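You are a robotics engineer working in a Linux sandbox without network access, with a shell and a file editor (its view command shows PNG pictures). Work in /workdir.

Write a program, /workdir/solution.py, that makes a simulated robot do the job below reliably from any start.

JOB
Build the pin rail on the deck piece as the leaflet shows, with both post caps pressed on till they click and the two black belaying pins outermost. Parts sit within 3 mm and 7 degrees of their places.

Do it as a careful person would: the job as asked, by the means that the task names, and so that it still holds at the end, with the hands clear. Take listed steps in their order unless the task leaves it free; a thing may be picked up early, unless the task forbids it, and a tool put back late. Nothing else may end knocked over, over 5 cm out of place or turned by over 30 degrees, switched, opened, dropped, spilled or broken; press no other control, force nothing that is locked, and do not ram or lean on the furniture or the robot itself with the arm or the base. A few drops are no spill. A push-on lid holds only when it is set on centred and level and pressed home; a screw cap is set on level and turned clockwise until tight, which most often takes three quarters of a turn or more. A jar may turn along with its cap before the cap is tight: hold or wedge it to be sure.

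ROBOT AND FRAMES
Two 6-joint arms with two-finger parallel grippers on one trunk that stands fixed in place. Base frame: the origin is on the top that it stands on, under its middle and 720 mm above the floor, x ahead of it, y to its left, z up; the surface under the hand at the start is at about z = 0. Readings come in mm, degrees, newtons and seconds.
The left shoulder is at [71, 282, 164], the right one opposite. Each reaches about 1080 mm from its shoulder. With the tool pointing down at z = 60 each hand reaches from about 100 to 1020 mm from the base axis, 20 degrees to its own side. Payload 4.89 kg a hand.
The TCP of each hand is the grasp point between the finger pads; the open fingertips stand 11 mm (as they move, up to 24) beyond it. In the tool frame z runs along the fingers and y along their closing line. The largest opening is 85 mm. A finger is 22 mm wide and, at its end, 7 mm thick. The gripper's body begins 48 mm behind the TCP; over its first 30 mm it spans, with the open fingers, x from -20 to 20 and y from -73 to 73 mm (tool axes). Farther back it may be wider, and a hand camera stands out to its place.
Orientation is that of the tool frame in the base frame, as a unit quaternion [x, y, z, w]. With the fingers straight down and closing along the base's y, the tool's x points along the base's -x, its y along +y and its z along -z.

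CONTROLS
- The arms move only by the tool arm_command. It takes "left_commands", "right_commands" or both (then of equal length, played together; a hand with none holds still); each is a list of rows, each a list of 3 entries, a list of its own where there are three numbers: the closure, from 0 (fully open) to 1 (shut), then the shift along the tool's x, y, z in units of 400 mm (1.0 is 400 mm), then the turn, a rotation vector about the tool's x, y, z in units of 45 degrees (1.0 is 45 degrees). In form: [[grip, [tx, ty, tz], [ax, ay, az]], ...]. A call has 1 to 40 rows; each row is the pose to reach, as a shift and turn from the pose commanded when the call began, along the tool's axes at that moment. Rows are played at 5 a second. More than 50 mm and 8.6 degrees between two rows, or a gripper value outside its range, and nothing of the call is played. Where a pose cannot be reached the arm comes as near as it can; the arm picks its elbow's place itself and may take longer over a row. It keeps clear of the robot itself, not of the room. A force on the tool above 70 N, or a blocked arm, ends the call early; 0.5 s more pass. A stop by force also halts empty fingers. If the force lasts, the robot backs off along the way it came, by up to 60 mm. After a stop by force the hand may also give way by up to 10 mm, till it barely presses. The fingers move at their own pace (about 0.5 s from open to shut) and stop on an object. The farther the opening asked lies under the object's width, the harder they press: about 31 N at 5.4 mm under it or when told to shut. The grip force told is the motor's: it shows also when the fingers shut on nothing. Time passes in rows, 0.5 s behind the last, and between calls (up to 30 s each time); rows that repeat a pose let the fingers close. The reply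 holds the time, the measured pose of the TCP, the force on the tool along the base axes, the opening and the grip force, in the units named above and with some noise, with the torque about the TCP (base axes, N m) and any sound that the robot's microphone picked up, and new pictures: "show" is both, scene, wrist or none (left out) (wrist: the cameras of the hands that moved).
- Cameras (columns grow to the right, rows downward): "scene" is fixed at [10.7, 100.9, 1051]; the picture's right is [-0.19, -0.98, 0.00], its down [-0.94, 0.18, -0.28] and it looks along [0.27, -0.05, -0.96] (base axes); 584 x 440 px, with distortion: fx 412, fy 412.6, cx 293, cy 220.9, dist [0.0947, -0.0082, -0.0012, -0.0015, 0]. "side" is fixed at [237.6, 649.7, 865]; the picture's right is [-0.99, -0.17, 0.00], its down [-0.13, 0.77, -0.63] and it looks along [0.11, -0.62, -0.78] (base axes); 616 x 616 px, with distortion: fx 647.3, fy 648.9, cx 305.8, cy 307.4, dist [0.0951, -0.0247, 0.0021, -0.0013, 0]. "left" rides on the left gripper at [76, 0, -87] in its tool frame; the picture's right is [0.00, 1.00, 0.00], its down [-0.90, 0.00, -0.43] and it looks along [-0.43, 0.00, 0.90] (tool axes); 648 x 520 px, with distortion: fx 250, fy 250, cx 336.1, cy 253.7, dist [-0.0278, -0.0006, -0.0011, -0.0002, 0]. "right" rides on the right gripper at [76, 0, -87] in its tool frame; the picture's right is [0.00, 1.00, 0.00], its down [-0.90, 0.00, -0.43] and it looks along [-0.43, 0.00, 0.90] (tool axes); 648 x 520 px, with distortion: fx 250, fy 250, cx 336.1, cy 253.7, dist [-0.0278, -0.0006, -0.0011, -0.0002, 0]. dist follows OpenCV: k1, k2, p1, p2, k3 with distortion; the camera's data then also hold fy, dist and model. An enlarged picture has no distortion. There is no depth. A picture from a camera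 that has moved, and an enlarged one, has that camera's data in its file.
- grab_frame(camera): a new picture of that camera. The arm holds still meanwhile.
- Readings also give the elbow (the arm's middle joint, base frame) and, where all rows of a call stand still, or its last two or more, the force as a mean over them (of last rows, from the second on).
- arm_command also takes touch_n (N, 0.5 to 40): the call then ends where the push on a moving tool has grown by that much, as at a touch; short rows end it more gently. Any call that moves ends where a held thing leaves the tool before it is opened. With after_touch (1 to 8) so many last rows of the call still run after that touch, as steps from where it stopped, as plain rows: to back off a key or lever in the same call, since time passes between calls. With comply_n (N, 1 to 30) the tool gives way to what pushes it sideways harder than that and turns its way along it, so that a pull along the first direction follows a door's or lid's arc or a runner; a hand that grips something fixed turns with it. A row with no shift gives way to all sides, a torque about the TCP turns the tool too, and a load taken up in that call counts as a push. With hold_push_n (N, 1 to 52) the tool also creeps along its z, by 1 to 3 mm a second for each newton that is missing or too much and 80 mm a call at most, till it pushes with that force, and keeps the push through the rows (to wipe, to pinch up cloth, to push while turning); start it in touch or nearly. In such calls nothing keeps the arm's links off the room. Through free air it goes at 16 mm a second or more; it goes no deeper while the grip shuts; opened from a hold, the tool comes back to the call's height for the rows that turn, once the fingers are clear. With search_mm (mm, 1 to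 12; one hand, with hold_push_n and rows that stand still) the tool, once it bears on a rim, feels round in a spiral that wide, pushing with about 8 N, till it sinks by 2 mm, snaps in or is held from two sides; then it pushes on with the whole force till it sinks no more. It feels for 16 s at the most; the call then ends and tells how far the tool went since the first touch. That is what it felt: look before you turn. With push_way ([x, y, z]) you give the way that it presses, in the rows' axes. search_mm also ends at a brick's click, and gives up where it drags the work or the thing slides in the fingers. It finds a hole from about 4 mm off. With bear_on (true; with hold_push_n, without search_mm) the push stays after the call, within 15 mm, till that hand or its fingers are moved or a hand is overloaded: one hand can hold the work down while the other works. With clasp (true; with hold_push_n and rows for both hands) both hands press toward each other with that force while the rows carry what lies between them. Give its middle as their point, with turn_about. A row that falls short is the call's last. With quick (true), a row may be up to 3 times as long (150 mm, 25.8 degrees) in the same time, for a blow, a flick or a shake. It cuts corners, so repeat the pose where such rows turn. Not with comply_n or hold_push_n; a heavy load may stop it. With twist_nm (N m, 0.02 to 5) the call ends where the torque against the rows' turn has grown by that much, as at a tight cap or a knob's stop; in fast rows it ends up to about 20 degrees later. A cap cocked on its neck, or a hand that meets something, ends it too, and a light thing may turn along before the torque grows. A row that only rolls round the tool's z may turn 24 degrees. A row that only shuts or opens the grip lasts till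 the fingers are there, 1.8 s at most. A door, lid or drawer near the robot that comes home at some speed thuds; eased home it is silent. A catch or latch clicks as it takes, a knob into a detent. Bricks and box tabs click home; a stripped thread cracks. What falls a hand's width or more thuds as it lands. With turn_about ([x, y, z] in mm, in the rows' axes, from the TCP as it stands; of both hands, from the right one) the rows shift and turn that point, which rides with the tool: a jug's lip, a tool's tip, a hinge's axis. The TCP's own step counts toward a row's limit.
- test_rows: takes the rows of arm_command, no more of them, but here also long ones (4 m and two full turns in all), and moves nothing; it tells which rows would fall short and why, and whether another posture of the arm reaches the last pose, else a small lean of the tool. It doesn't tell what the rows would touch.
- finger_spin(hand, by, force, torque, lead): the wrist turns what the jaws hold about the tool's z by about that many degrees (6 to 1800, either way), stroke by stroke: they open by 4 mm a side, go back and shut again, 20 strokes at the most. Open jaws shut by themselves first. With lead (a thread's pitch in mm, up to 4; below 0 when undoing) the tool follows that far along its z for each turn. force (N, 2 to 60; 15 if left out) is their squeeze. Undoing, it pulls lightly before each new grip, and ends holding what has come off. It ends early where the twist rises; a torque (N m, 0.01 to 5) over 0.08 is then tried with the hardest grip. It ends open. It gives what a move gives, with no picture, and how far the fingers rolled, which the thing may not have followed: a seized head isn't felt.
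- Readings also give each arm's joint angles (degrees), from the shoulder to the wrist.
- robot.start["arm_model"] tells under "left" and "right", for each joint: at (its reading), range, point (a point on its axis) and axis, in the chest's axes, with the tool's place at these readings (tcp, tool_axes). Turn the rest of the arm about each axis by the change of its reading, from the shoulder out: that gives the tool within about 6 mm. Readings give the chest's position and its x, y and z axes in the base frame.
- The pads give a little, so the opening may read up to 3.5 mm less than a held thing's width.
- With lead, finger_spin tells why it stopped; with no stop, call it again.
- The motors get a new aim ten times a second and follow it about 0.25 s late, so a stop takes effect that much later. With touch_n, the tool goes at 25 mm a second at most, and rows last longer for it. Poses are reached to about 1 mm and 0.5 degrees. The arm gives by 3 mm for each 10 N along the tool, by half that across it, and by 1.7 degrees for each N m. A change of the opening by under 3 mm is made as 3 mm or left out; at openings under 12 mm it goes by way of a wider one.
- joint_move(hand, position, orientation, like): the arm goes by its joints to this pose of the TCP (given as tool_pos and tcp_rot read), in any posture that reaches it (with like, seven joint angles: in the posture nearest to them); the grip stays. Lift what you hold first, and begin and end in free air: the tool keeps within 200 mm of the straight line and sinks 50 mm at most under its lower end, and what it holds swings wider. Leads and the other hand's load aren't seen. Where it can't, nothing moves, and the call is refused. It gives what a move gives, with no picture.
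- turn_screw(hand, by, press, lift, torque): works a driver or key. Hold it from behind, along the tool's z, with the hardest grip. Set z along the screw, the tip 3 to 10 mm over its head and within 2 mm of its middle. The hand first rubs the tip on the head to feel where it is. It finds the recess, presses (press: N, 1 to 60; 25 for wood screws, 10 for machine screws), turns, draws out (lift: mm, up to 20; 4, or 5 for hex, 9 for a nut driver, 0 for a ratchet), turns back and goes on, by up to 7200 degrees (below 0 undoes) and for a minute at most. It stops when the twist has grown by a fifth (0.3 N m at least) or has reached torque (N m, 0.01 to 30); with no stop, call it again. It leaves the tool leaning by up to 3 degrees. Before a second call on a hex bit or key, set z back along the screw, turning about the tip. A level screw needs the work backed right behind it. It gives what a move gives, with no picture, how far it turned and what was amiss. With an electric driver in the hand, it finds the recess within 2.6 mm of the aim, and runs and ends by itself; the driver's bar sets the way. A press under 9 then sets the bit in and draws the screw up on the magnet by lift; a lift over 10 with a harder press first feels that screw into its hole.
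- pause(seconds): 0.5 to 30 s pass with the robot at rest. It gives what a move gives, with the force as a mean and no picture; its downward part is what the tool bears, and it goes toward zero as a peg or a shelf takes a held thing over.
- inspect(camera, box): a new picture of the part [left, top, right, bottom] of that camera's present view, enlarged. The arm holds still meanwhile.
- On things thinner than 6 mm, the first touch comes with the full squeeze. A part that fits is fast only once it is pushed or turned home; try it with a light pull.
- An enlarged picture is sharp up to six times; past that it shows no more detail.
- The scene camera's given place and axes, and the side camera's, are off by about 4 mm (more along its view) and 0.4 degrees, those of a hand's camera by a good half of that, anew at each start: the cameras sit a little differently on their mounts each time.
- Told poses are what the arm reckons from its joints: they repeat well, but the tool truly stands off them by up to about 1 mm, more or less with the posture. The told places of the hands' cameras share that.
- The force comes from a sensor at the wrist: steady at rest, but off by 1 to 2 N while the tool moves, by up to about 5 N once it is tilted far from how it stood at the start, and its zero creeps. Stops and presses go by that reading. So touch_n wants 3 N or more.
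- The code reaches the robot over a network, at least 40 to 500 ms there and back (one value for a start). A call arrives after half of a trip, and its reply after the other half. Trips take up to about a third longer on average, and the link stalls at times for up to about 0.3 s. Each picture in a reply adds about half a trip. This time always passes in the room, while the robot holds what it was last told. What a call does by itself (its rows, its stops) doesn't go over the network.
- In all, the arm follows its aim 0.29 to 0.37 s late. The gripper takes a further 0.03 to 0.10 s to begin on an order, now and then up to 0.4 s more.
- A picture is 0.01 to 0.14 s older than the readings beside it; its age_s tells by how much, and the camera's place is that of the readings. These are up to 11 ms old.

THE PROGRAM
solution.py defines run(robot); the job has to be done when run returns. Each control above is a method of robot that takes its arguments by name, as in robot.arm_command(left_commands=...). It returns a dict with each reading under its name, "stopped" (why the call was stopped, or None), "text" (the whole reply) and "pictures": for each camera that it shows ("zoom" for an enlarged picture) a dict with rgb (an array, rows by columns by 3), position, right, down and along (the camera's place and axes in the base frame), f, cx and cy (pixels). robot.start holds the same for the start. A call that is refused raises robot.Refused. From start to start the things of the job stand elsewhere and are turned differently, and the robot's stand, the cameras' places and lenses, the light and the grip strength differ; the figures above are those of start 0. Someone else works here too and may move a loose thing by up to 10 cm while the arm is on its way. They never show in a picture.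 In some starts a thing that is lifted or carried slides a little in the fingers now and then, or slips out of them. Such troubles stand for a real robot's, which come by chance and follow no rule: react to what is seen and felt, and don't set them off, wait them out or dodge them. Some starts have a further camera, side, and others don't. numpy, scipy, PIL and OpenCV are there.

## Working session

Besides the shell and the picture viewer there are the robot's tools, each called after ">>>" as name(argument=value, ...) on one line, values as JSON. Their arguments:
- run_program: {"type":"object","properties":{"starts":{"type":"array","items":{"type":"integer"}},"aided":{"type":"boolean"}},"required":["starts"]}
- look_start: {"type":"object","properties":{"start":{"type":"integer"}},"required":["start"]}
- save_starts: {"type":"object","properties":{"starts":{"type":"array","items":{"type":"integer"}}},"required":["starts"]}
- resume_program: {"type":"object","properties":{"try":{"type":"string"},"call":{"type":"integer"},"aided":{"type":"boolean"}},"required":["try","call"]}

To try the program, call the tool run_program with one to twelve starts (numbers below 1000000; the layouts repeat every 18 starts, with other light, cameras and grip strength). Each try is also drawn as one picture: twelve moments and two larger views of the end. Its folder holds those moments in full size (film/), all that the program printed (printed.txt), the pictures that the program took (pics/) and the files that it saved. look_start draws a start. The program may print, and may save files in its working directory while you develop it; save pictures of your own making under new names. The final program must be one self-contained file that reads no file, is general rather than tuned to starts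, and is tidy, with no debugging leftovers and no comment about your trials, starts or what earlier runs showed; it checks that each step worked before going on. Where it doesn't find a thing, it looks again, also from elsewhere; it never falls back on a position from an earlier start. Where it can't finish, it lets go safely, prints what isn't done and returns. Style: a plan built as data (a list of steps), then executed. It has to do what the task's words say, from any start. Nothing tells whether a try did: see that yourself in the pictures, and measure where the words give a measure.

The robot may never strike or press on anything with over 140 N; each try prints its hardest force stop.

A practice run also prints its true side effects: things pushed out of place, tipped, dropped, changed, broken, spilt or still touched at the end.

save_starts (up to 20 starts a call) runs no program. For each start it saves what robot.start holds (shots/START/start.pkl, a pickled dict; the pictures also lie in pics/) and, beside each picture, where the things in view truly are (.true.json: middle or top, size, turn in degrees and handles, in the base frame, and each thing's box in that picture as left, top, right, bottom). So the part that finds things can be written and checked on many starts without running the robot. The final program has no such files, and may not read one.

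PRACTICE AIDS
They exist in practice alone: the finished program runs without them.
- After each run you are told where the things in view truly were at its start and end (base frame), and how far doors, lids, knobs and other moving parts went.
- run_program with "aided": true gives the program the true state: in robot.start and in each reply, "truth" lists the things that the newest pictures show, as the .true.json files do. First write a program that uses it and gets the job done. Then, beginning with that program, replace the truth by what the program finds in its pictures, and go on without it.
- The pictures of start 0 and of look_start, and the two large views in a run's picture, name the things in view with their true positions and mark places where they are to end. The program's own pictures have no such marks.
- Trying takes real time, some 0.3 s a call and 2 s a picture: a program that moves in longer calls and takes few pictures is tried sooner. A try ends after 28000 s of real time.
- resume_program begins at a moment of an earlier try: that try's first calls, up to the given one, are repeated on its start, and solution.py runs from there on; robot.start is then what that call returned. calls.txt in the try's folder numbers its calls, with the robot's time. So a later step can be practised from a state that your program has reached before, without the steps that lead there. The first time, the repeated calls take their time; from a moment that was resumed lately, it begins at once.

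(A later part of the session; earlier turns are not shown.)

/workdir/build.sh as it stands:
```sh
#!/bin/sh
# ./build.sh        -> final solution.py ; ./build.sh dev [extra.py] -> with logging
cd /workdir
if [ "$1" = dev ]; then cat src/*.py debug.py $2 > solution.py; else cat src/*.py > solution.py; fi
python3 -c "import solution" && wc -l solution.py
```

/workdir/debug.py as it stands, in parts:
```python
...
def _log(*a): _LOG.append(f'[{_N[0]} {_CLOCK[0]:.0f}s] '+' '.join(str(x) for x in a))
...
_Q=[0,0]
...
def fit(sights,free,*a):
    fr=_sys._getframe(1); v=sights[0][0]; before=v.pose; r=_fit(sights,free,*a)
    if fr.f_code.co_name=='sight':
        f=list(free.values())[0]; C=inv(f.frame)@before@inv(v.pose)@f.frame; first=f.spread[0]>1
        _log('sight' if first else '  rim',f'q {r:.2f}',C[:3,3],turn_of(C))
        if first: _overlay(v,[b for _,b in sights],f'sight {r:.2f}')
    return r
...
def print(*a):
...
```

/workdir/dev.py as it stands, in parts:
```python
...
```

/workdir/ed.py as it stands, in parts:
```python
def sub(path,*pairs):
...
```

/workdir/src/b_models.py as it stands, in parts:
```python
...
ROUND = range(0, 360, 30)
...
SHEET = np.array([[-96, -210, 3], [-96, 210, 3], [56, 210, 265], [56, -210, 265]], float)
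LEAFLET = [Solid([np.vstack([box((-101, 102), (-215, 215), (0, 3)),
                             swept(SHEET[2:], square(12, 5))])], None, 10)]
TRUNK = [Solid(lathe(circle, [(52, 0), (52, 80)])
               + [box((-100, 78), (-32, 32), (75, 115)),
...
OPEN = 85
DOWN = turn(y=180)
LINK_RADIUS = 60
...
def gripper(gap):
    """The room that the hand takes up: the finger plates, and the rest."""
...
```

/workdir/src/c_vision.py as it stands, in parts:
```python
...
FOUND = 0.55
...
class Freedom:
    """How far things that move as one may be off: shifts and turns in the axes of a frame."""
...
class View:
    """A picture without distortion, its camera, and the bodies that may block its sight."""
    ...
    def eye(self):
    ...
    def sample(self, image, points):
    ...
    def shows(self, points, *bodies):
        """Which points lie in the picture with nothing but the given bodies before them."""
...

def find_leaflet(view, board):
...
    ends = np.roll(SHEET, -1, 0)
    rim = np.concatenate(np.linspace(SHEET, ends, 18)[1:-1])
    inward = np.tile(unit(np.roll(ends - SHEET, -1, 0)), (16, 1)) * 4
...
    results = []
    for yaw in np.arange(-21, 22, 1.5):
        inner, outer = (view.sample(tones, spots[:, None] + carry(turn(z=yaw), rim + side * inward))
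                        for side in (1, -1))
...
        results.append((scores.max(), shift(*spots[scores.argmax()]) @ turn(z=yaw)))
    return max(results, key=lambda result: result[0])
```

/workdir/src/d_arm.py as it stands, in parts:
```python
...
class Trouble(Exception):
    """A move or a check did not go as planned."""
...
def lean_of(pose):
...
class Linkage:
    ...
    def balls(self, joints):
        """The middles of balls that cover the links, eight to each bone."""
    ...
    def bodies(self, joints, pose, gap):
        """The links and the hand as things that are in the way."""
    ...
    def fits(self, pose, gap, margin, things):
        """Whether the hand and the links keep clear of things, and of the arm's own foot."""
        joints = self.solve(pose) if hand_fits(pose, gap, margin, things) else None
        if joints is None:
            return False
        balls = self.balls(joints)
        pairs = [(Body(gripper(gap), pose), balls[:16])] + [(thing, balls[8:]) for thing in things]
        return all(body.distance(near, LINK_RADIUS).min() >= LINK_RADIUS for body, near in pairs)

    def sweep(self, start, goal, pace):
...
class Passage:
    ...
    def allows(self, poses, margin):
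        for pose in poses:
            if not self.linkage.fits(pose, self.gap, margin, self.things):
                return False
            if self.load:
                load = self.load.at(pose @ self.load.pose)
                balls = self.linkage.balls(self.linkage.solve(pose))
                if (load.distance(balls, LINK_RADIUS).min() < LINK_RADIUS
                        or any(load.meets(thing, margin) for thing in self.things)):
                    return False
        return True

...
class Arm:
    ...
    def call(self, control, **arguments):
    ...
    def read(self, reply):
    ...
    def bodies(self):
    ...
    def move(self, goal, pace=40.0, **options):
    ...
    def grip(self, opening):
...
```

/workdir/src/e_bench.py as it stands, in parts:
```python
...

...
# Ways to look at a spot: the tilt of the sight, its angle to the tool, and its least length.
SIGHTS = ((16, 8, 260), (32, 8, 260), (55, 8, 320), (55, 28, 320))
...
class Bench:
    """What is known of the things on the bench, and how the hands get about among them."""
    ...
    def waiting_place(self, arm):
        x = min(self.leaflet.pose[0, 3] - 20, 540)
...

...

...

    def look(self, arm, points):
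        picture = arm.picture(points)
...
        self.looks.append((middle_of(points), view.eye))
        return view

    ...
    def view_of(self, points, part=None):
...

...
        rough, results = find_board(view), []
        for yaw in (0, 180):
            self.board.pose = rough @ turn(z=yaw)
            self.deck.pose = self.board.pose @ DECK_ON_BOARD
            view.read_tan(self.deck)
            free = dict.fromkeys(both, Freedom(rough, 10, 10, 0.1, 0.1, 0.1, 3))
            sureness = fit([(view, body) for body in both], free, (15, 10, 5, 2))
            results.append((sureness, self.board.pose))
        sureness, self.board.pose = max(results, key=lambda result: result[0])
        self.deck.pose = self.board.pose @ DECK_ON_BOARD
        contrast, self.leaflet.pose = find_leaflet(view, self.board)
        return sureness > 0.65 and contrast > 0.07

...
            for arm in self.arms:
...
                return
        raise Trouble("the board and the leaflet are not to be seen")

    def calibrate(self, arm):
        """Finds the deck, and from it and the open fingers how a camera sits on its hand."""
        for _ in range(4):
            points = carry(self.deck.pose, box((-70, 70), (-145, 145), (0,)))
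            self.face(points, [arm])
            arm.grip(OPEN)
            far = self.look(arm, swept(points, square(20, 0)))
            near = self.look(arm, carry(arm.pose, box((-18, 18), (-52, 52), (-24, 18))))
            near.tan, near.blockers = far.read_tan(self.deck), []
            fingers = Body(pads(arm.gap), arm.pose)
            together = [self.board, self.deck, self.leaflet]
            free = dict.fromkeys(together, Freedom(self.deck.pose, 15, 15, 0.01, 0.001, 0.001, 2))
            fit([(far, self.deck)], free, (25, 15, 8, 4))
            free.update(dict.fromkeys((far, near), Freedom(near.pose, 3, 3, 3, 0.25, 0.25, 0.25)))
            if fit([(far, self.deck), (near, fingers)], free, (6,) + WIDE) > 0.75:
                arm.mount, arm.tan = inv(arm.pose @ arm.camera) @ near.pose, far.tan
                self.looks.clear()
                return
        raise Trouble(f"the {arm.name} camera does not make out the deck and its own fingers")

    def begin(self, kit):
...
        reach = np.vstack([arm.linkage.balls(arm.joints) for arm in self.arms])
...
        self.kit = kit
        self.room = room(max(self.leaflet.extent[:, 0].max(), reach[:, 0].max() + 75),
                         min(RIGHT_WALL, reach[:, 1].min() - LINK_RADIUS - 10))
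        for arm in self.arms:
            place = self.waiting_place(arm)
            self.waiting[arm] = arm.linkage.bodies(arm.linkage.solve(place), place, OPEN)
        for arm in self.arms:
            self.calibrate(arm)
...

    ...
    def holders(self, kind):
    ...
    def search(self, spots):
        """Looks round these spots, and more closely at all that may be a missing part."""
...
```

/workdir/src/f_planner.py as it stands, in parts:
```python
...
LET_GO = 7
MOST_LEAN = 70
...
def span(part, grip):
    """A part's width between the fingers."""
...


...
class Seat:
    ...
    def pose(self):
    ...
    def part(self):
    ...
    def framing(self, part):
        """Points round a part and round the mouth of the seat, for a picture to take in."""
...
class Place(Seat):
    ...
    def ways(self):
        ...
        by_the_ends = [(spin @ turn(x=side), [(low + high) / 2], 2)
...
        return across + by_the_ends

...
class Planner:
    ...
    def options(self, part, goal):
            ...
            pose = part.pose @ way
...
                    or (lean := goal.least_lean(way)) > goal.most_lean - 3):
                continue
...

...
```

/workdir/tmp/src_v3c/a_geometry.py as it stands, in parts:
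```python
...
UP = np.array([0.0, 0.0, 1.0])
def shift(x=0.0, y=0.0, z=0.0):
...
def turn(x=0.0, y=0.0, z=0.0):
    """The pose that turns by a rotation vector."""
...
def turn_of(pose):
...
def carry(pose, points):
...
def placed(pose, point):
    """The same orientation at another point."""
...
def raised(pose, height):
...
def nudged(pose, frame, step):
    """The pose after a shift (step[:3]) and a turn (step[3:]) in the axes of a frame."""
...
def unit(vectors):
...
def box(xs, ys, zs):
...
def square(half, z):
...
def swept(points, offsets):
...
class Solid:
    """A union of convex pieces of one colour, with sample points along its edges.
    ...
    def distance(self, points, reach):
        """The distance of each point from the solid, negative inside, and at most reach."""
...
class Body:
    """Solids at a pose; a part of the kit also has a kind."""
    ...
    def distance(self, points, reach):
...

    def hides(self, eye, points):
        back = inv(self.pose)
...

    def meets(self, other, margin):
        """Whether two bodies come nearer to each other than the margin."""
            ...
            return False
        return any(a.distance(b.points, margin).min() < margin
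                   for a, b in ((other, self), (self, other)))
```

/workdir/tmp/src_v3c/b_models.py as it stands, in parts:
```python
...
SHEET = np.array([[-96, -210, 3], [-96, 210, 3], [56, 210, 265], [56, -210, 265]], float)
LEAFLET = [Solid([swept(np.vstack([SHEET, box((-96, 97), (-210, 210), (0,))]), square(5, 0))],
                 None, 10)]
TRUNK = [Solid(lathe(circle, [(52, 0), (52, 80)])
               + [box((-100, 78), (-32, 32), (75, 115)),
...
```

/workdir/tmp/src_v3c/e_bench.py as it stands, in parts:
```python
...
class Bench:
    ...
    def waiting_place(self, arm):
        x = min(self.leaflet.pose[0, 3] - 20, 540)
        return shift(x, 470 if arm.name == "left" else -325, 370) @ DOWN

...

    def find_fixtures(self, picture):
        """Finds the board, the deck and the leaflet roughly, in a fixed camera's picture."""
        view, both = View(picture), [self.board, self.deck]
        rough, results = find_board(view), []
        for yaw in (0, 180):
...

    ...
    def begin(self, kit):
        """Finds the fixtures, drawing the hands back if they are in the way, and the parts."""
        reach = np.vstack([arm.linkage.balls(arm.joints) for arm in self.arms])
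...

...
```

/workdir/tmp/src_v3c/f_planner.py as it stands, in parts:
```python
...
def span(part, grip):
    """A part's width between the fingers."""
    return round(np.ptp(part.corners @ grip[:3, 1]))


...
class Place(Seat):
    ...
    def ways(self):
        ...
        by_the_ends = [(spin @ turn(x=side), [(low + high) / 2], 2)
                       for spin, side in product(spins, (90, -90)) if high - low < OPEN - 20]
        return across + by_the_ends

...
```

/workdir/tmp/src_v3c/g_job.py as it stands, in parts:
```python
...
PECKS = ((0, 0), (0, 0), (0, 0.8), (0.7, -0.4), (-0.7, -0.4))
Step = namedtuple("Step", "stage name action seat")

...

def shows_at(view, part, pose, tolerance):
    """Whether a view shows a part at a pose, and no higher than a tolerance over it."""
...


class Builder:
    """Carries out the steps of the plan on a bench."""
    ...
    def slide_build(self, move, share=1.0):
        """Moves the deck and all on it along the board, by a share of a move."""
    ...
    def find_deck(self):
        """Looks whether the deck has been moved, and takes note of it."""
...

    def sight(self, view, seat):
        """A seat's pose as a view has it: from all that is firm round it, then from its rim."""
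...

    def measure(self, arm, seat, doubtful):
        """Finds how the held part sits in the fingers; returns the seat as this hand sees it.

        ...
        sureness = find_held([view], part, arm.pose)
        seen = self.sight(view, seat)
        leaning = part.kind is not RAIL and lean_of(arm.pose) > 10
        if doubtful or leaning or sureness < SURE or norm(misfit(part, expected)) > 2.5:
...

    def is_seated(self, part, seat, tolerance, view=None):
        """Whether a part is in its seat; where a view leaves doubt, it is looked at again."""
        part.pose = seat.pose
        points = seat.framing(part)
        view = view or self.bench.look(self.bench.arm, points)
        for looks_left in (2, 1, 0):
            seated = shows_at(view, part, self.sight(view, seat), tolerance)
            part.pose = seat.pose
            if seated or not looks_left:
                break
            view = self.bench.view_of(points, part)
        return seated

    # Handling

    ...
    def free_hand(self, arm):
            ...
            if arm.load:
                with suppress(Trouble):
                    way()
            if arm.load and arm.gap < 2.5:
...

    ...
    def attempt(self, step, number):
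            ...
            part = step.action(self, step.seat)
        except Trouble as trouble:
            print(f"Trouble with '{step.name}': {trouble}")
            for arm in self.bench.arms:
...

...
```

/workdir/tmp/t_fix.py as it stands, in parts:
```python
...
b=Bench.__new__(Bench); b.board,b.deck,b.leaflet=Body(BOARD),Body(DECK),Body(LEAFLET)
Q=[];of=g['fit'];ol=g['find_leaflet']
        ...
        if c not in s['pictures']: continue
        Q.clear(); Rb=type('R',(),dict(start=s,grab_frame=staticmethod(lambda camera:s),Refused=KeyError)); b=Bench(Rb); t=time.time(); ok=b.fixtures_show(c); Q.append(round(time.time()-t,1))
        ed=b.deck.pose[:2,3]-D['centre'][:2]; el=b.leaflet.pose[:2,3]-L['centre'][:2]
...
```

```bash
cd /workdir && python3 - <<'EOF'
from ed import *
sub('src/f_planner.py','''            if (lean_of(pose) > MOST_LEAN or abs(pose[2, 1]) > 0.75
''','''            if (lean_of(pose) > MOST_LEAN or abs(pose[2, 1]) > 0.75 or span(part, way) > OPEN - 20
''','''                       for spin, side in product(spins, (90, -90)) if high - low < OPEN - 20]
''','''                       for spin, side in product(spins, (90, -90))]
''','''    return round(np.ptp(part.corners @ grip[:3, 1]))
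''','''    return min(round(np.ptp(part.corners @ grip[:3, 1])), OPEN - LET_GO)
''')
span('src/c_vision.py','def find_leaflet',None,'''def find_leaflet(view, board):
    """The leaflet's contrast and pose: a sheet beyond the board, brighter than what is round it."""
    ends = np.roll(SHEET, -1, 0)
    rim = np.concatenate(np.linspace(SHEET, ends, 18)[1:-1])
    inward = np.tile(unit(np.roll(ends - SHEET, -1, 0)), (16, 1)) * 4
    cells = view.cells(SHEET.mean(0), -UP)
    veil = np.where(view.shows(cells.reshape(-1, 3)), 0, np.nan).reshape(cells.shape[:2])
    tones = np.log(view.rgb.sum(2) + 30) + cv2.resize(np.float32(veil), view.rgb.shape[1::-1])
    spots = box(range(232, 420, 4), range(-240, 241, 4), (0,)) + (*board.pose[:2, 3], 0)
    results = []
    for yaw in np.arange(-21, 22, 1.5):
        inner, outer = (view.sample(tones, spots[:, None] + carry(turn(z=yaw), rim + side * inward))
                        for side in (1, -1))
        steps = np.clip(inner - outer, -0.03, 0.12)
        scores = np.nansum(steps, 1) / np.maximum(np.isfinite(steps).sum(1), len(rim) / 2)
        results.append((scores.max(), shift(*spots[scores.argmax()]) @ turn(z=yaw)))
    return max(results, key=lambda result: result[0])


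''')
sub('src/e_bench.py','''    def look(self, arm, points):
        picture = arm.picture(points)
        hands = [body for each in self.arms for body in each.bodies()]
        view = View(picture, arm.mount, arm.tan, self.fixtures + self.parts + hands)
''','''    def limbs(self):
        return [body for arm in self.arms for body in arm.bodies()]

    def look(self, arm, points):
        picture = arm.picture(points)
        view = View(picture, arm.mount, arm.tan, self.fixtures + self.parts + self.limbs())
''','''    def find_fixtures(self, picture):
        """Finds the board, the deck and the leaflet roughly, in a fixed camera's picture."""
        view, both = View(picture), [self.board, self.deck]
''','''    def fixtures_show(self, camera):
        """Tells if a camera shows the board, the deck and the leaflet, and places them roughly."""
        picture = self.arm.call(self.robot.grab_frame, camera=camera)["pictures"][camera]
        view, both = View(picture, blockers=self.limbs()), [self.board, self.deck]
''','''    def calibrate(self, arm):''','''    def find_fixtures(self):
        for moves, cameras in OUTLOOKS:
            for arm in self.arms:
                if arm.name in moves:
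                    arm.move(raised(arm.pose, CLEAR_HEIGHT - arm.pose[2, 3]))
                    arm.move(moves[arm.name])
            if any(self.fixtures_show(camera) for camera in cameras
                   if camera in self.robot.start["pictures"]):
                return
        raise Trouble("the board and the leaflet are not to be seen")

    def calibrate(self, arm):''','''        return shift(x, 470 if arm.name == "left" else -325, 370) @ DOWN''','''        return shift(x, 470 if arm.name == "left" else -325, CLEAR_HEIGHT) @ DOWN''',
'''# Ways to look at a spot''','''CLEAR_HEIGHT = 370
# First looks at the bench: where the hands go before each, and the cameras that are tried.
OUTLOOKS = [({}, ("scene", "side")),
            ({"right": shift(440, -310, CLEAR_HEIGHT) @ DOWN,
              "left": shift(440, 420, CLEAR_HEIGHT) @ DOWN}, ("scene", "side")),
            *(({"right": shift(x, y, CLEAR_HEIGHT) @ turn(y=-18) @ DOWN}, ("right", "scene"))
              for x, y in ((330, 0), (380, 60), (280, -60)))]
# Ways to look at a spot''')
span('src/e_bench.py','''        """Finds the fixtures, drawing the hands back''','''        self.kit = kit''','''        """Finds the fixtures and the parts of a kit; the walls lie beyond where the arms start."""
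        reach = np.vstack([arm.linkage.balls(arm.joints) for arm in self.arms])
        self.find_fixtures()
''')
sub('tmp/t_fix.py',"ok=b.find_fixtures(s['pictures'][c])","Rb=type('R',(),dict(start=s,grab_frame=staticmethod(lambda camera:s),Refused=KeyError)); b=Bench(Rb); t=time.time(); ok=b.fixtures_show(c); Q.append(round(time.time()-t,1))")
EOF
export OMP_NUM_THREADS=1; python3 tmp/t_fix.py 0 2 > tmp/f1.txt 2>&1 & python3 tmp/t_fix.py 1 2 > tmp/f2.txt 2>&1; wait; cat tmp/f1.txt tmp/f2.txt > tmp/f.txt; grep -c scene tmp/f.txt;  grep scene tmp/f.txt | grep -E "False|BAD|^48" | head -40; echo; grep side tmp/f.txt| grep -c True; grep side tmp/f.txt | grep True | grep BAD | head -20; grep -v -E "scene|side" tmp/f.txt | head
```

```text
98
10 scene True [0.81, 0.56, 0.117, 1.2] deck [17.8 -3.4] -0.2 leaf [17.8 -0.4] 0.0 -90.0 [290.  57.] BADDECK 
48 scene True [0.97, 0.68, 0.085, 1.3] deck [-2.5 -3.7] 0.0 leaf [-3.4 -5.7] 0.0 -90.0 [295.  -6.]  
129 scene True [0.92, 0.63, 0.108, 1.3] deck [ 10.5 -11.8] 0.3 leaf [11.5 -8.7] 0.0 -91.0 [301. -27.] BADDECK 
146 scene True [0.94, 0.42, 0.12, 1.2] deck [ 5.9 -6.5] 0.4 leaf [ 10.9 -14.5] -1.5 -92.0 [281.  12.]  BADLEAF
108 scene True [0.98, 0.59, 0.113, 1.4] deck [  8.2 -13. ] 0.4 leaf [11.2 -8.9] 1.5 -90.0 [263.  20.] BADDECK 

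89
109 side True [0.81, 0.74, 0.12, 1.3] deck [-12.6   6. ] -0.1 leaf [-13.7   2.9] 3.0 -87.0 [263.  19.] BADDECK 
113 side True [0.96, 0.86, 0.082, 1.5] deck [ 6.2 11.8] 0.3 leaf [5.2 9.8] 3.0 -87.0 [263.   6.] BADDECK 
176 side True [0.97, 0.45, 0.091, 1.5] deck [-8.2  4.2] -0.1 leaf [-10.2  16.2] 3.0 -88.0 [ 292. -116.]  BADLEAF
141 side True [0.85, 0.52, 0.109, 1.4] deck [11.3 -6.6] 0.1 leaf [12.3 -9.5] -3.0 -93.0 [265.  35.] BADDECK 
175 side True [0.92, 0.38, 0.115, 1.3] deck [ 5.9 -9.7] 0.2 leaf [  9.9 -15.8] 3.0 -86.0 [274. -66.]  BADLEAF
```

```bash
cd /workdir; python3 - <<'EOF'
import glob,re,numpy as np
qs=[]
for f in glob.glob('runs/01[89]_*/log.txt')+glob.glob('runs/020*/log.txt'):
    L=open(f).read().splitlines()
    for i,l in enumerate(L):
        m=re.search(r'\] sight q ([\d.]+)',l)
        if m:
            qs.append(float(m[1]))
            if qs[-1]<.68: print(f.split('/')[1],l[:90],'| prev:',L[i-1][:60])
print(len(qs),np.percentile(qs,[0,1,5,25,50]))
EOF
```

```text
018_start3 [516 962s] sight q 0.67 [ 0.64 -0.   -0.11] [-0.   -0.01  0.01] | prev: [515 962s] misfit lower wooden pin [0.43 0.06] q 1.00
019_start21 [188 341s] sight q 0.60 [0.27 0.1  0.03] [-0.  0. -0.] | prev: [187 341s] misfit lower cap [ 0.31 -0.93] q 0.55
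019_start21 [347 593s] sight q 0.63 [ 0.89  0.94 -0.08] [0.02 0.01 0.17] | prev: [347 593s] held wooden pin 0.4s q 1.00 fill 1.00 [ 294.8 -17
018_start0 [168 261s] sight q 0.00 [0. 0. 0.] [ 0. -0. -0.] | prev: [168 261s] held rail 0.4s q 0.98 fill 0.91 [330.4  -0.5 148.
1501 [0.   0.83 0.9  0.96 0.99]
```

```bash
cd /workdir && python3 - <<'EOF'
from ed import *
span('src/g_job.py','    def sight(self, view, seat):','    def measure(','''    def sight(self, view, seat, may_search=False):
        """A seat's pose as a view has it: from all that is firm round it, then from its rim.

        If the view does not show it where it was, a free hand may search for the deck.
        """
        start, on_deck = view.pose, seat.base is self.bench.deck
        firm = [body for body in self.built if not body.kind or body.kind.spins is not ROUND]
        marks = firm if on_deck else self.bench.holders(seat.kind)
        rim = [body for body in marks if body.meets(seat.part, 3)]
        frame = raised(placed(np.eye(4), seat.pose[:3, 3]), seat.entry)
        if aligns(view, marks, Freedom(frame, 2, 2, 0.7, 0.15, 0.15, 0.4)):
            aligns(view, rim, Freedom(frame, 0.5, 0.5, 0.01, 0.01, 0.01, 0.1))
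        elif on_deck and may_search:
            self.find_deck()
            return self.sight(view, seat)
        move, view.pose = start @ inv(view.pose), start
        seen = move @ seat.pose
        if on_deck:
            self.slide_build(move, 0.5)
        return seen

''')
sub('src/g_job.py','''def shows_at(view''','''def aligns(view, bodies, freedom):
    """Moves a view's camera so that bodies lie on their edges, and tells whether that worked."""
    before = view.pose
    worked = fit([(view, body) for body in bodies], {view: freedom}) > FOUND
    if not worked:
        view.pose = before
    return worked


def shows_at(view''','''        seen = self.sight(view, seat)
        leaning''','''        seen = self.sight(view, seat, may_search=True)
        leaning''')
span('src/g_job.py','''        part.pose = seat.pose
        points = seat.framing(part)''','''    # Handling''','''        part.pose = seat.pose
        view = view or self.bench.look(self.bench.arm, seat.framing(part))
        for looks_left in (2, 1, 0):
            seated = shows_at(view, part, self.sight(view, seat, looks_left > 0), tolerance)
            part.pose = seat.pose
            if seated or not looks_left:
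                break
            view = self.bench.view_of(seat.framing(part), part)
        return seated

''')
sub('src/g_job.py','''        except Trouble as trouble:
            print(f"Trouble with '{step.name}': {trouble}")''','''        except SETBACKS as trouble:
            print(f"Trouble with '{step.name}': {trouble}")''','''    except Trouble as trouble:
        print(f"Stopping: {trouble}")''','''    except SETBACKS as trouble:
        print(f"Stopping: {trouble}")''','''                with suppress(Trouble):
                    way()''','''                with suppress(*SETBACKS):
                    way()''','''Step = namedtuple''','''# A fit or a plan that breaks down on odd numbers is a setback like any other.
SETBACKS = (Trouble, ValueError, cv2.error)

Step = namedtuple''')
sub('debug.py','''fr.f_code.co_name=='sight':''','''fr.f_code.co_name=='aligns':''')
EOF
cat > x_deck.py <<'EOF'


# ======== development only: drops, plus a wrong belief about the deck, plus blind fixed cameras
_show=Bench.fixtures_show
def _blind(s,camera):
    r=_show(s,camera); _log('>>> fixtures',camera,r,f'{_Q[0]:.2f}',s.deck.pose[:2,3],s.leaflet.pose[:2,3],turn_of(s.leaflet.pose)[2]); return r and camera=='right'
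Bench.fixtures_show=_blind
_att=Builder.attempt; _D={}
def _moving(s,step,number):
    if not _D:
        _D['rng']=np.random.default_rng(int(s.bench.arm.frame['rgb'].sum())); _D['n']=0; _D['at']=set(_D['rng'].choice(13,2,replace=False))
    if _D['n'] in _D['at']:
        r=_D['rng']; d=s.bench.deck.pose; a=r.uniform(0,6.28); m=r.uniform(15,45)
        step_=(m*np.cos(a),m*np.sin(a),0,0,0,r.uniform(-10,10)); s.slide_build(nudged(np.eye(4),d,step_)); _log('>>> INJECT deck',np.round(step_),step.name)
    _D['n']+=1
    return _att(s,step,number)
Builder.attempt=_moving
EOF
sed -n 1,60p fake.py; cat odd.py
```

```text
"""dev only: kinematic stand-in for the robot, with seeing replaced by the truth, to exercise planner and routes"""
import sys, json, io, contextlib
from dev import *
g=load_src('abcdefg'); globals().update({k:v for k,v in g.items() if not k.startswith('__')})
np.set_printoptions(precision=1,suppress=True,linewidth=200)
KINDS={'bitt post':POST,'pin rail':RAIL,'post cap':CAP,'wooden belaying pin':WOODEN_PIN,'iron belaying pin':BLACK_PIN}
def P(p): return f'{p[:3,3].round()} z{p[:3,2].round(2)} y{p[:3,1].round(2)}'
class R:
    class Refused(Exception): pass
def play(s,poses,**o):
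    for a,b in zip([s.aim]+poses,poses): assert apart(a,b)[0]<50 and apart(a,b)[1]<8.6,apart(a,b)
    s.pose=s.aim=poses[-1]; j=s.linkage.solve(s.pose); s.rowcount=getattr(s,'rowcount',0)+len(poses)
    if j is not None: s.joints=j
    if s.load: s.load.pose=s.pose@s.hold
    else: s.gap=s.opening
Arm.play=play; Arm.can_follow=lambda s,poses:True
def world(s):
    r=R(); r.start=pickle.load(open(f'/workdir/shots/{s}/start.pkl','rb'))
    T={(t['name'],tuple(t['centre'])):t for f in glob.glob(f'/workdir/shots/{s}/pics/*.true.json') for t in json.load(open(f))['things'] if 'centre' in t}
    b=Bench(r); b.calibrate=lambda a:None; b.survey=lambda:None
    def ff(pic):
        post=max((t for t in T.values() if t['name']=='bitt post'),key=lambda t:t['centre'][1]); l=[t for t in T.values() if 'leaflet' in t['name']][0]
        board=[t for t in T.values() if 'board' in t['name']]
        c=board[0]['centre'][:2] if board else np.array(post['centre'][:2])-(50,230)
        b.board.pose=shift(*c,9); b.deck.pose=b.board.pose@DECK_ON_BOARD; b.leaflet.pose=shift(*l['centre'][:2])@turn(z=l['yaw']+90); return True
    b.find_fixtures=ff; r.grab_frame=lambda camera:r.start
    plan=make_plan(b.deck); b.begin([x.seat.kind for x in plan if x.action is Builder.mount])
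    b.parts=[Body(POST.solids,h.pose,POST) for h in b.holders(POST)]+[Body(k.solids,h.pose,k) for h,k in zip(b.holders(WOODEN_PIN),[BLACK_PIN]+4*[WOODEN_PIN]+[BLACK_PIN])]
    for t in T.values():
        k=KINDS.get(t['name'])
        if k is RAIL or k is CAP:
            p=Body(k.solids,kind=k); best=[]
            for ax in ([(1,0),(-1,0),(0,1),(0,-1)]):
                p.pose=shift(*t['centre'])@turn(z=t['yaw'])@turn(*np.array(ax)*t['tilt'])@(turn(y=90) if k is RAIL else np.eye(4))@shift(*-p.middle)
                best.append((min(x.distance(p.points,3).min() for x in (b.room[0],b.board)),p.pose))
            p.pose=max(best,key=lambda x:x[0])[1]; b.rest(p); b.parts.append(p)
    B=Builder(b); B.log=[]
    def look(arm,points): b.looks.append((middle_of(points),(arm.pose@arm.camera)[:3,3]))
    b.look=look; B.confirm=lambda a,p:None
    def pick(grasp):
        arm,part,grip,opening,back=grasp; B.planner.tried.append(part.pose@grip); pose=part.pose@grip
        B.log.append(f'{part.kind.name} {arm.name[0]} lean{lean_of(pose):.0f} low{Body(gripper(span(part,grip)),pose).extent[:,2].min()-part.centre[2]:.0f}')
        b.travel(arm,shift(*60*back)@pose,opening); arm.move(pose); arm.load,arm.hold,arm.gap,arm.opening=part,inv(grip),span(part,grip),0; arm.move(shift(*45*back)@pose)
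    B.pick=pick
    def insert(arm,seat):
        part=arm.load; note=f'->{"seat" if seat.base is b.deck else "holder"} lean{lean_of(arm.pose):.0f}'
        if B.helper or (part.kind is not RAIL and lean_of(arm.pose)>10):
            points=seat.framing(part); look(arm,points)
            try:
                b.view_of(points,part); e=b.looks[-1][1]; hid=np.any([x.hides(e,part.points[::25]) for x in arm.bodies()+b.fixtures+[q for q in b.parts if q is not part]],0).mean()
                note+=f' help{angle(e-part.centre,b.looks[-2][1]-part.centre):.0f}/{hid:.1f}'
            except NoWay: note+=' NOHELP'
        _,pose=B.hover(arm,[seat]); arm.move(pose@inv(arm.hold)); B.log.append(note)
    B.insert=insert; B.helper=False
    def put_down(arm,depth):
        part=arm.load; arm.move(raised(arm.aim,BOARD_TOP-part.extent[:,2].min())); B.log.append(f'->place lean{lean_of(arm.pose):.0f} {(part.centre-b.board.pose[:3,3])[:2].round()}'); B.release(arm)
        z=part.pose[:3,2]; att=np.eye(4) if z[2]>.85 else turn(z=np.degrees(np.arctan2(z[1],z[0]))+np.random.randn()*4)@turn(y=90)
        part.pose=shift(*part.centre+np.random.randn(3)*2)@att@shift(*-part.middle); part.pose=raised(part.pose,BOARD_TOP+.1-part.extent[:,2].min()); see(part)
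    def see(part):
        for _ in range(2): b.view_of(part.centre+circle(1.15*part.radius+45,0))
"""odd.py runglob : log lines that point at retries or weak fits"""
import sys,re,glob
for run in sorted(sum([glob.glob('runs/'+p) for p in sys.argv[1:]],[])):
    out=[]; held=0; F=0; cpu=''
    for l in open(run+'/log.txt'):
        l=re.sub(r' +',' ',l.rstrip()); q=re.search(r' q (\d\.\d\d)',l); q=float(q[1]) if q else 1
        if re.search(r'\] held ',l): held+=1
        if '>>> Done' in l:
            if held>1: out.append(l+f' after {held} measures')
            held=0
        elif '] cpu' in l: cpu=l.split()[-1][:3]
        elif ('>>>' in l and 'is built' not in l) or 'REFUSED' in l or 'Traceback' in l or 'thud' in l or (q<.72 and 'misfit lower' not in l and 'misfit measure' not in l) or l.endswith('None'): out.append(l[:150])
    print('==',run[5:],'cpu',cpu); print(*out[:14],sep='\n',end='\n' if out else '')
```

```bash
cd /workdir; sed -i 's/    def ff(pic):/    def ff():/' fake.py && export OMP_NUM_THREADS=1; timeout 550 python3 fake.py n 0 1 2 3 4 5 6 7 8 > tmp/k1.txt 2>&1 & timeout 550 python3 fake.py n 9 10 11 12 13 14 15 16 17 > tmp/k2.txt 2>&1; wait; cat tmp/k1.txt tmp/k2.txt | cut -c1-260 | head -70
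```

```text
0 31s rows 1254 post l low5 ->seat | post l low5 ->seat | rail l lean4 low-7 ->place [80.  0.] rail l low-5 ->seat | cap l low-10 ->seat | cap l low-11 ->seat | | | pin r low8 ->seat | pin r low8 ->seat | pin r low8 ->seat | pin r low8 ->seat | pin l low8 ->se
1 22s rows 1143 post l low5 ->seat | post l low5 ->seat | rail l low-5 ->seat | cap l low-10 ->seat | cap l low-10 ->seat | | | pin r low8 ->seat | pin r low8 ->seat | pin r low8 ->seat | pin r low8 ->seat | pin r low8 ->seat | pin r low8 ->seat |
2 23s rows 1147 post l low5 ->seat | post l low5 ->seat | rail l lean15 low-10 ->seat | cap l low-10 ->seat | cap l low-10 ->seat | | | pin r low8 ->seat | pin r low8 ->seat | pin r low8 ->seat | pin r low8 ->seat | pin r low8 ->seat | pin r low8 ->seat |
3 30s rows 1224 post l low5 ->seat | post l low5 ->seat | rail l low-5 ->seat | cap l low-10 ->seat | cap l low-10 ->seat | | | pin l low8 ->seat | pin l low8 ->seat | pin l low8 ->seat | pin l low8 ->seat | pin l lean15 low6 ->seat lean15 help75/0.0 (8s) | pi
4 27s rows 1136 post l low5 ->seat | post l low5 ->seat | rail l lean6 low-7 ->seat | cap l low-10 ->seat | cap l low-11 ->seat | | | pin r low8 ->seat | pin r low8 ->seat | pin r low8 ->seat | pin r low8 ->seat | pin l low8 ->seat | pin l low8 ->seat |
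5 44s rows 1370 post l low5 ->seat | post l low5 ->seat | rail l lean8 low-8 ->seat | cap l low-10 ->seat | cap l low-3 ->place [-45. 220.] cap l lean30 low-8 ->place lean39 [ 80. 110.] cap l low-10 ->seat (22s) | | | pin r low8 ->seat | pin r low8 ->seat | pi
6 27s rows 1313 post l low5 ->seat | post l low5 ->seat | rail r lean31 low-9 ->seat | cap l low-10 ->seat | cap l lean30 low-8 ->place lean39 [80. 55.] cap l low-10 ->seat | | | pin r low8 ->seat | pin r low8 ->seat | pin r low8 ->seat | pin r low8 ->seat | p
7 47s rows 1382 post l low5 ->seat | post l low5 ->seat | rail l low-3 ->seat | cap l low-10 ->seat | cap l low-3 ->place [ 80. -55.] cap l lean30 low-8 ->place lean39 [ 80. -55.] cap l low-10 ->seat (25s) | | | pin l low8 ->seat | pin l low8 ->seat | pin l lo
8 24s rows 1208 post l low5 ->seat | post l low5 ->seat | rail l lean7 low-7 ->seat | cap l low-10 ->seat | cap l lean15 low-10 ->seat lean15 help77/0.1 | | | pin r low8 ->seat | pin r low8 ->seat | pin r low8 ->seat | pin r low8 ->seat | pin l low8 ->seat | p
9 25s rows 1165 post l low5 ->seat | post l low5 ->seat | rail l low-5 ->seat | cap l low-10 ->seat | cap l low-11 ->seat | | | pin r low8 ->seat | pin r low8 ->seat | pin r low8 ->seat | pin r low8 ->seat | pin l low8 ->seat | pin l low8 ->seat |
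10 24s rows 1091 post l low5 ->seat | post l low5 ->seat | rail l lean8 low-8 ->seat | cap l low-10 ->seat | cap l low-8 ->seat | | | pin l low8 ->seat | pin l low8 ->seat | pin l low8 ->seat | pin l low8 ->seat | pin l low8 ->seat | pin r low8 ->seat |
11 27s rows 1139 post l low5 ->seat | post l low5 ->seat | rail l low-5 ->seat | cap l low-10 ->seat | cap l low-10 ->seat | | | pin r low8 ->seat | pin r low8 ->seat | pin r low8 ->seat | pin r low8 ->seat | pin l low8 ->seat | pin l low8 ->seat |
12 23s rows 1174 post l low5 ->seat | post l low5 ->seat | rail l lean7 low-7 ->seat | cap l low-10 ->seat | cap l low-10 ->seat | | | pin r low8 ->seat | pin r low8 ->seat | pin r low8 ->seat | pin r low8 ->seat | pin r low8 ->seat | pin r low8 ->seat |
13 31s rows 1128 post l low5 ->seat | post l low5 ->seat | rail l lean7 low-7 ->seat | cap l low-10 ->seat | cap l low-10 ->seat | | | pin l low8 ->seat | pin r low8 ->seat | pin l low8 ->seat | pin l low8 ->seat | pin l low8 ->seat | pin r low8 ->seat |
14 25s rows 1207 post l low5 ->seat | post l low5 ->seat | rail l low-5 ->seat | cap l low-10 ->seat | cap l lean15 low-10 ->seat lean15 help84/0.1 | | | pin l low8 ->seat | pin l low8 ->seat | pin l low8 ->seat | pin l low8 ->seat | pin l low8 ->seat | pin r 
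15 33s rows 1337 post l low5 ->seat | post l low5 ->seat | rail l low-5 ->seat | cap l low-11 ->seat | cap l lean15 low-10 ->seat lean15 help80/0.1 | | | pin l low8 ->seat | pin r low8 ->seat | pin l low8 ->seat | pin l low8 ->seat | pin l low8 ->seat | pin r 
16 32s rows 1236 post l low5 ->seat | post l low5 ->seat | rail l low-5 ->seat | cap l low-10 ->seat | cap l lean15 low-10 ->seat lean15 help77/0.1 | | | pin l low8 ->seat | pin r low8 ->seat | pin l low8 ->seat | pin l low8 ->seat | pin l low8 ->seat | pin r 
17 27s rows 1272 post l low5 ->seat | post l low5 ->seat | rail l lean8 low-8 ->place [80.  0.] rail l low-5 ->seat | cap l low-10 ->seat | cap l lean15 low-10 ->seat lean15 help77/0.2 | | | pin l low8 ->seat | pin l low8 ->seat | pin l low8 ->seat | pin l low
```

```bash
cd /workdir && grep -h "MOVE cap" runs/018_start5/log.txt runs/018_start7/log.txt runs/018_start6/log.txt | cut -c1-170; python3 - <<'EOF'
from ed import *
sub('src/b_models.py','''LEAFLET = [Solid([np.vstack([box((-101, 102), (-215, 215), (0, 3)),
                             swept(SHEET[2:], square(12, 5))])], None, 10)]
''','''LEAFLET = [Solid([swept(np.vstack([SHEET, box((-96, 97), (-210, 210), (0,))]), square(5, 0))],
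                 None, 10)]
''')
sub('src/d_arm.py','''        balls = self.balls(joints)
        pairs = [(Body(gripper(gap), pose), balls[:16])] + [(thing, balls[8:]) for thing in things]
        return all(body.distance(near, LINK_RADIUS).min() >= LINK_RADIUS for body, near in pairs)
''','''        balls = self.balls(joints)
        return (Body(gripper(gap), pose).clears(balls[:16], LINK_RADIUS)
                and all(thing.clears(balls[8:], LINK_RADIUS + 6) for thing in things))
''','''                if (load.distance(balls, LINK_RADIUS).min() < LINK_RADIUS
''','''                if (not load.clears(balls, LINK_RADIUS)
''')
sub('src/a_geometry.py','''    def hides(self, eye, points):''','''    def clears(self, points, margin):
        return self.distance(points, margin).min() >= margin

    def hides(self, eye, points):''','''        return any(a.distance(b.points, margin).min() < margin
                   for a, b in ((other, self), (self, other)))
''','''        return not (other.clears(self.points, margin) and self.clears(other.points, margin))
''')
EOF
export OMP_NUM_THREADS=1; timeout 550 python3 fake.py n 5 6 14 1 > tmp/k1.txt 2>&1 & timeout 550 python3 fake.py n 7 12 2 > tmp/k2.txt 2>&1; wait; cat tmp/k1.txt tmp/k2.txt | sed 's/pin . low8 ->seat//g' | cut -c1-300 | head -70
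```

```text
[124 234s] MOVE cap 0.8s SEAT left tool [257.7 189.   35.2] z[ 0.01  0.01 -1.  ] x[-1.   -0.01 -0.01] grip [-0.   0.  26.1] z[ 0.  0. -1.] x[-1.  0. -0.] 20 40 back [ 0. 
[148 278s] MOVE cap 7.4s Place [267.3 170.   18.9] z[-1.  0.  0.] x[-0. -0. -1.] left tool [189.2 200.   31.3] z[-0.01 -0.   -1.  ] x[-0.96  0.27  0.  ] grip [-19.5   0. 
[179 347s] MOVE cap 2.1s Place [419.8 -50.2   8.9] z[0. 0. 1.] x[ 1. -0. -0.] right tool [245.3 170.2  36.2] z[ 0.5   0.01 -0.87] x[-0.87 -0.02 -0.5 ] grip [-19.5   0.   
[212 416s] MOVE cap 0.6s SEAT right tool [422.2 -55.2  35.2] z[ 0.    0.01 -1.  ] x[-1.   -0.02 -0.  ] grip [-0.   0.  26.1] z[ 0.  0. -1.] x[-1.  0. -0.] 20 40 back [ 0.
[237 464s] MOVE cap 0.8s SEAT right tool [405.    1.7  35.7] z[-0.06 -0.   -1.  ] x[-1.    0.    0.06] grip [-0.   0.  26.1] z[ 0.  0. -1.] x[-1.  0. -0.] 20 40 back [0. 
[121 196s] MOVE cap 0.9s SEAT left tool [300.  274.2  35.2] z[ 0.    0.01 -1.  ] x[-0.87  0.49  0.  ] grip [-0.   0.  26.1] z[ 0. -0. -1.] x[-0.87  0.5  -0.  ] 20 40 back
[146 241s] MOVE cap 2.7s Place [419.   44.4   8.9] z[0. 0. 1.] x[ 1. -0. -0.] left tool [306.7 400.   29.4] z[ 0.08 -0.71 -0.7 ] x[-0.18  0.68 -0.71] grip [-21.6   0.   1
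[178 309s] MOVE cap 0.8s SEAT left tool [422.7  46.3  35.2] z[-0.    0.01 -1.  ] x[-1.    0.01  0.  ] grip [-0.   0.  26.1] z[ 0.  0. -1.] x[-1.  0. -0.] 20 40 back [-0. 
[205 353s] MOVE cap 2.8s Place [419.   44.4   8.9] z[0. 0. 1.] x[ 1. -0. -0.] left tool [421.1  66.   38.1] z[-0.27  0.68 -0.68] x[-0.36  0.59  0.73] grip [-20.9  -5.6  1
[242 434s] MOVE cap 0.9s SEAT left tool [420.6  49.2  35.3] z[-0.01 -0.   -1.  ] x[-0.87  0.5   0.  ] grip [-0.   0.  26.1] z[ 0. -0. -1.] x[-0.87  0.5  -0.  ] 20 40 back
[131 254s] MOVE cap 0.8s SEAT left tool [342.9 252.1  35.4] z[ 0. -0. -1.] x[-1.  0. -0.] grip [-0.   0.  26.1] z[ 0.  0. -1.] x[-1.  0. -0.] 20 40 back [0. 0. 1.]
[153 294s] MOVE cap 1.6s Place [293.8 219.8   9. ] z[0. 0. 1.] x[ 1.  0. -0.] left tool [489.7 255.   29.4] z[-0.27 -0.06 -0.96] x[-0.96  0.13  0.26] grip [-19.5   0.   1
[184 364s] MOVE cap 0.6s SEAT left tool [289.4 216.9  35.4] z[-0. -0. -1.] x[-1.    0.04  0.  ] grip [-0.   0.  26.1] z[ 0.  0. -1.] x[-1.  0. -0.] 20 40 back [0. 0. 1.]
5 42s rows 1292 post l low5 ->seat | post l low5 ->seat | rail l lean8 low-8 ->seat | cap l low-10 ->seat | cap l low-3 ->place [-45. 220.] cap l lean15 low-7 ->place lean54 [-85. 220.] cap l low-10 ->seat (21s) | | |  |  |  |  |  |  |
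6 29s rows 1313 post l low5 ->seat | post l low5 ->seat | rail r lean31 low-9 ->seat | cap l low-10 ->seat | cap l lean30 low-8 ->place lean39 [80. 55.] cap l low-10 ->seat | | |  |  |  |  |  |  |
14 26s rows 1207 post l low5 ->seat | post l low5 ->seat | rail l low-5 ->seat | cap l low-10 ->seat | cap l lean15 low-10 ->seat lean15 help84/0.1 | | |  |  |  |  |  |  |
1 21s rows 1143 post l low5 ->seat | post l low5 ->seat | rail l low-5 ->seat | cap l low-10 ->seat | cap l low-10 ->seat | | |  |  |  |  |  |  |
7 47s rows 1355 post l low5 ->seat | post l low5 ->seat | rail l low-3 ->seat | cap l low-10 ->seat | cap l low-3 ->place [ 80. -55.] cap l lean30 low-8 ->place lean39 [ 80. -55.] cap l low-10 ->seat (25s) | | |  |  |  |  |  |  |
12 26s rows 1174 post l low5 ->seat | post l low5 ->seat | rail l lean7 low-7 ->seat | cap l low-10 ->seat | cap l low-10 ->seat | | |  |  |  |  |  |  |
2 23s rows 1145 post l low5 ->seat | post l low5 ->seat | rail l lean15 low-10 ->seat | cap l low-10 ->seat | cap l low-10 ->seat | | |  |  |  |  |  |  |
```

```bash
cd /workdir && python3 - <<'EOF'
d=open('x_drop.py').read(); k=open('x_deck.py').read()
open('x_both.py','w').write(f'''

_run2=run
def run(robot):
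    exec({k!r} if int(robot.start['pictures']['scene']['rgb'].sum())%2 else {d!r},globals())
    _run2(robot)
''')
EOF
./build.sh dev x_both.py
```

```text
2045 solution.py
```

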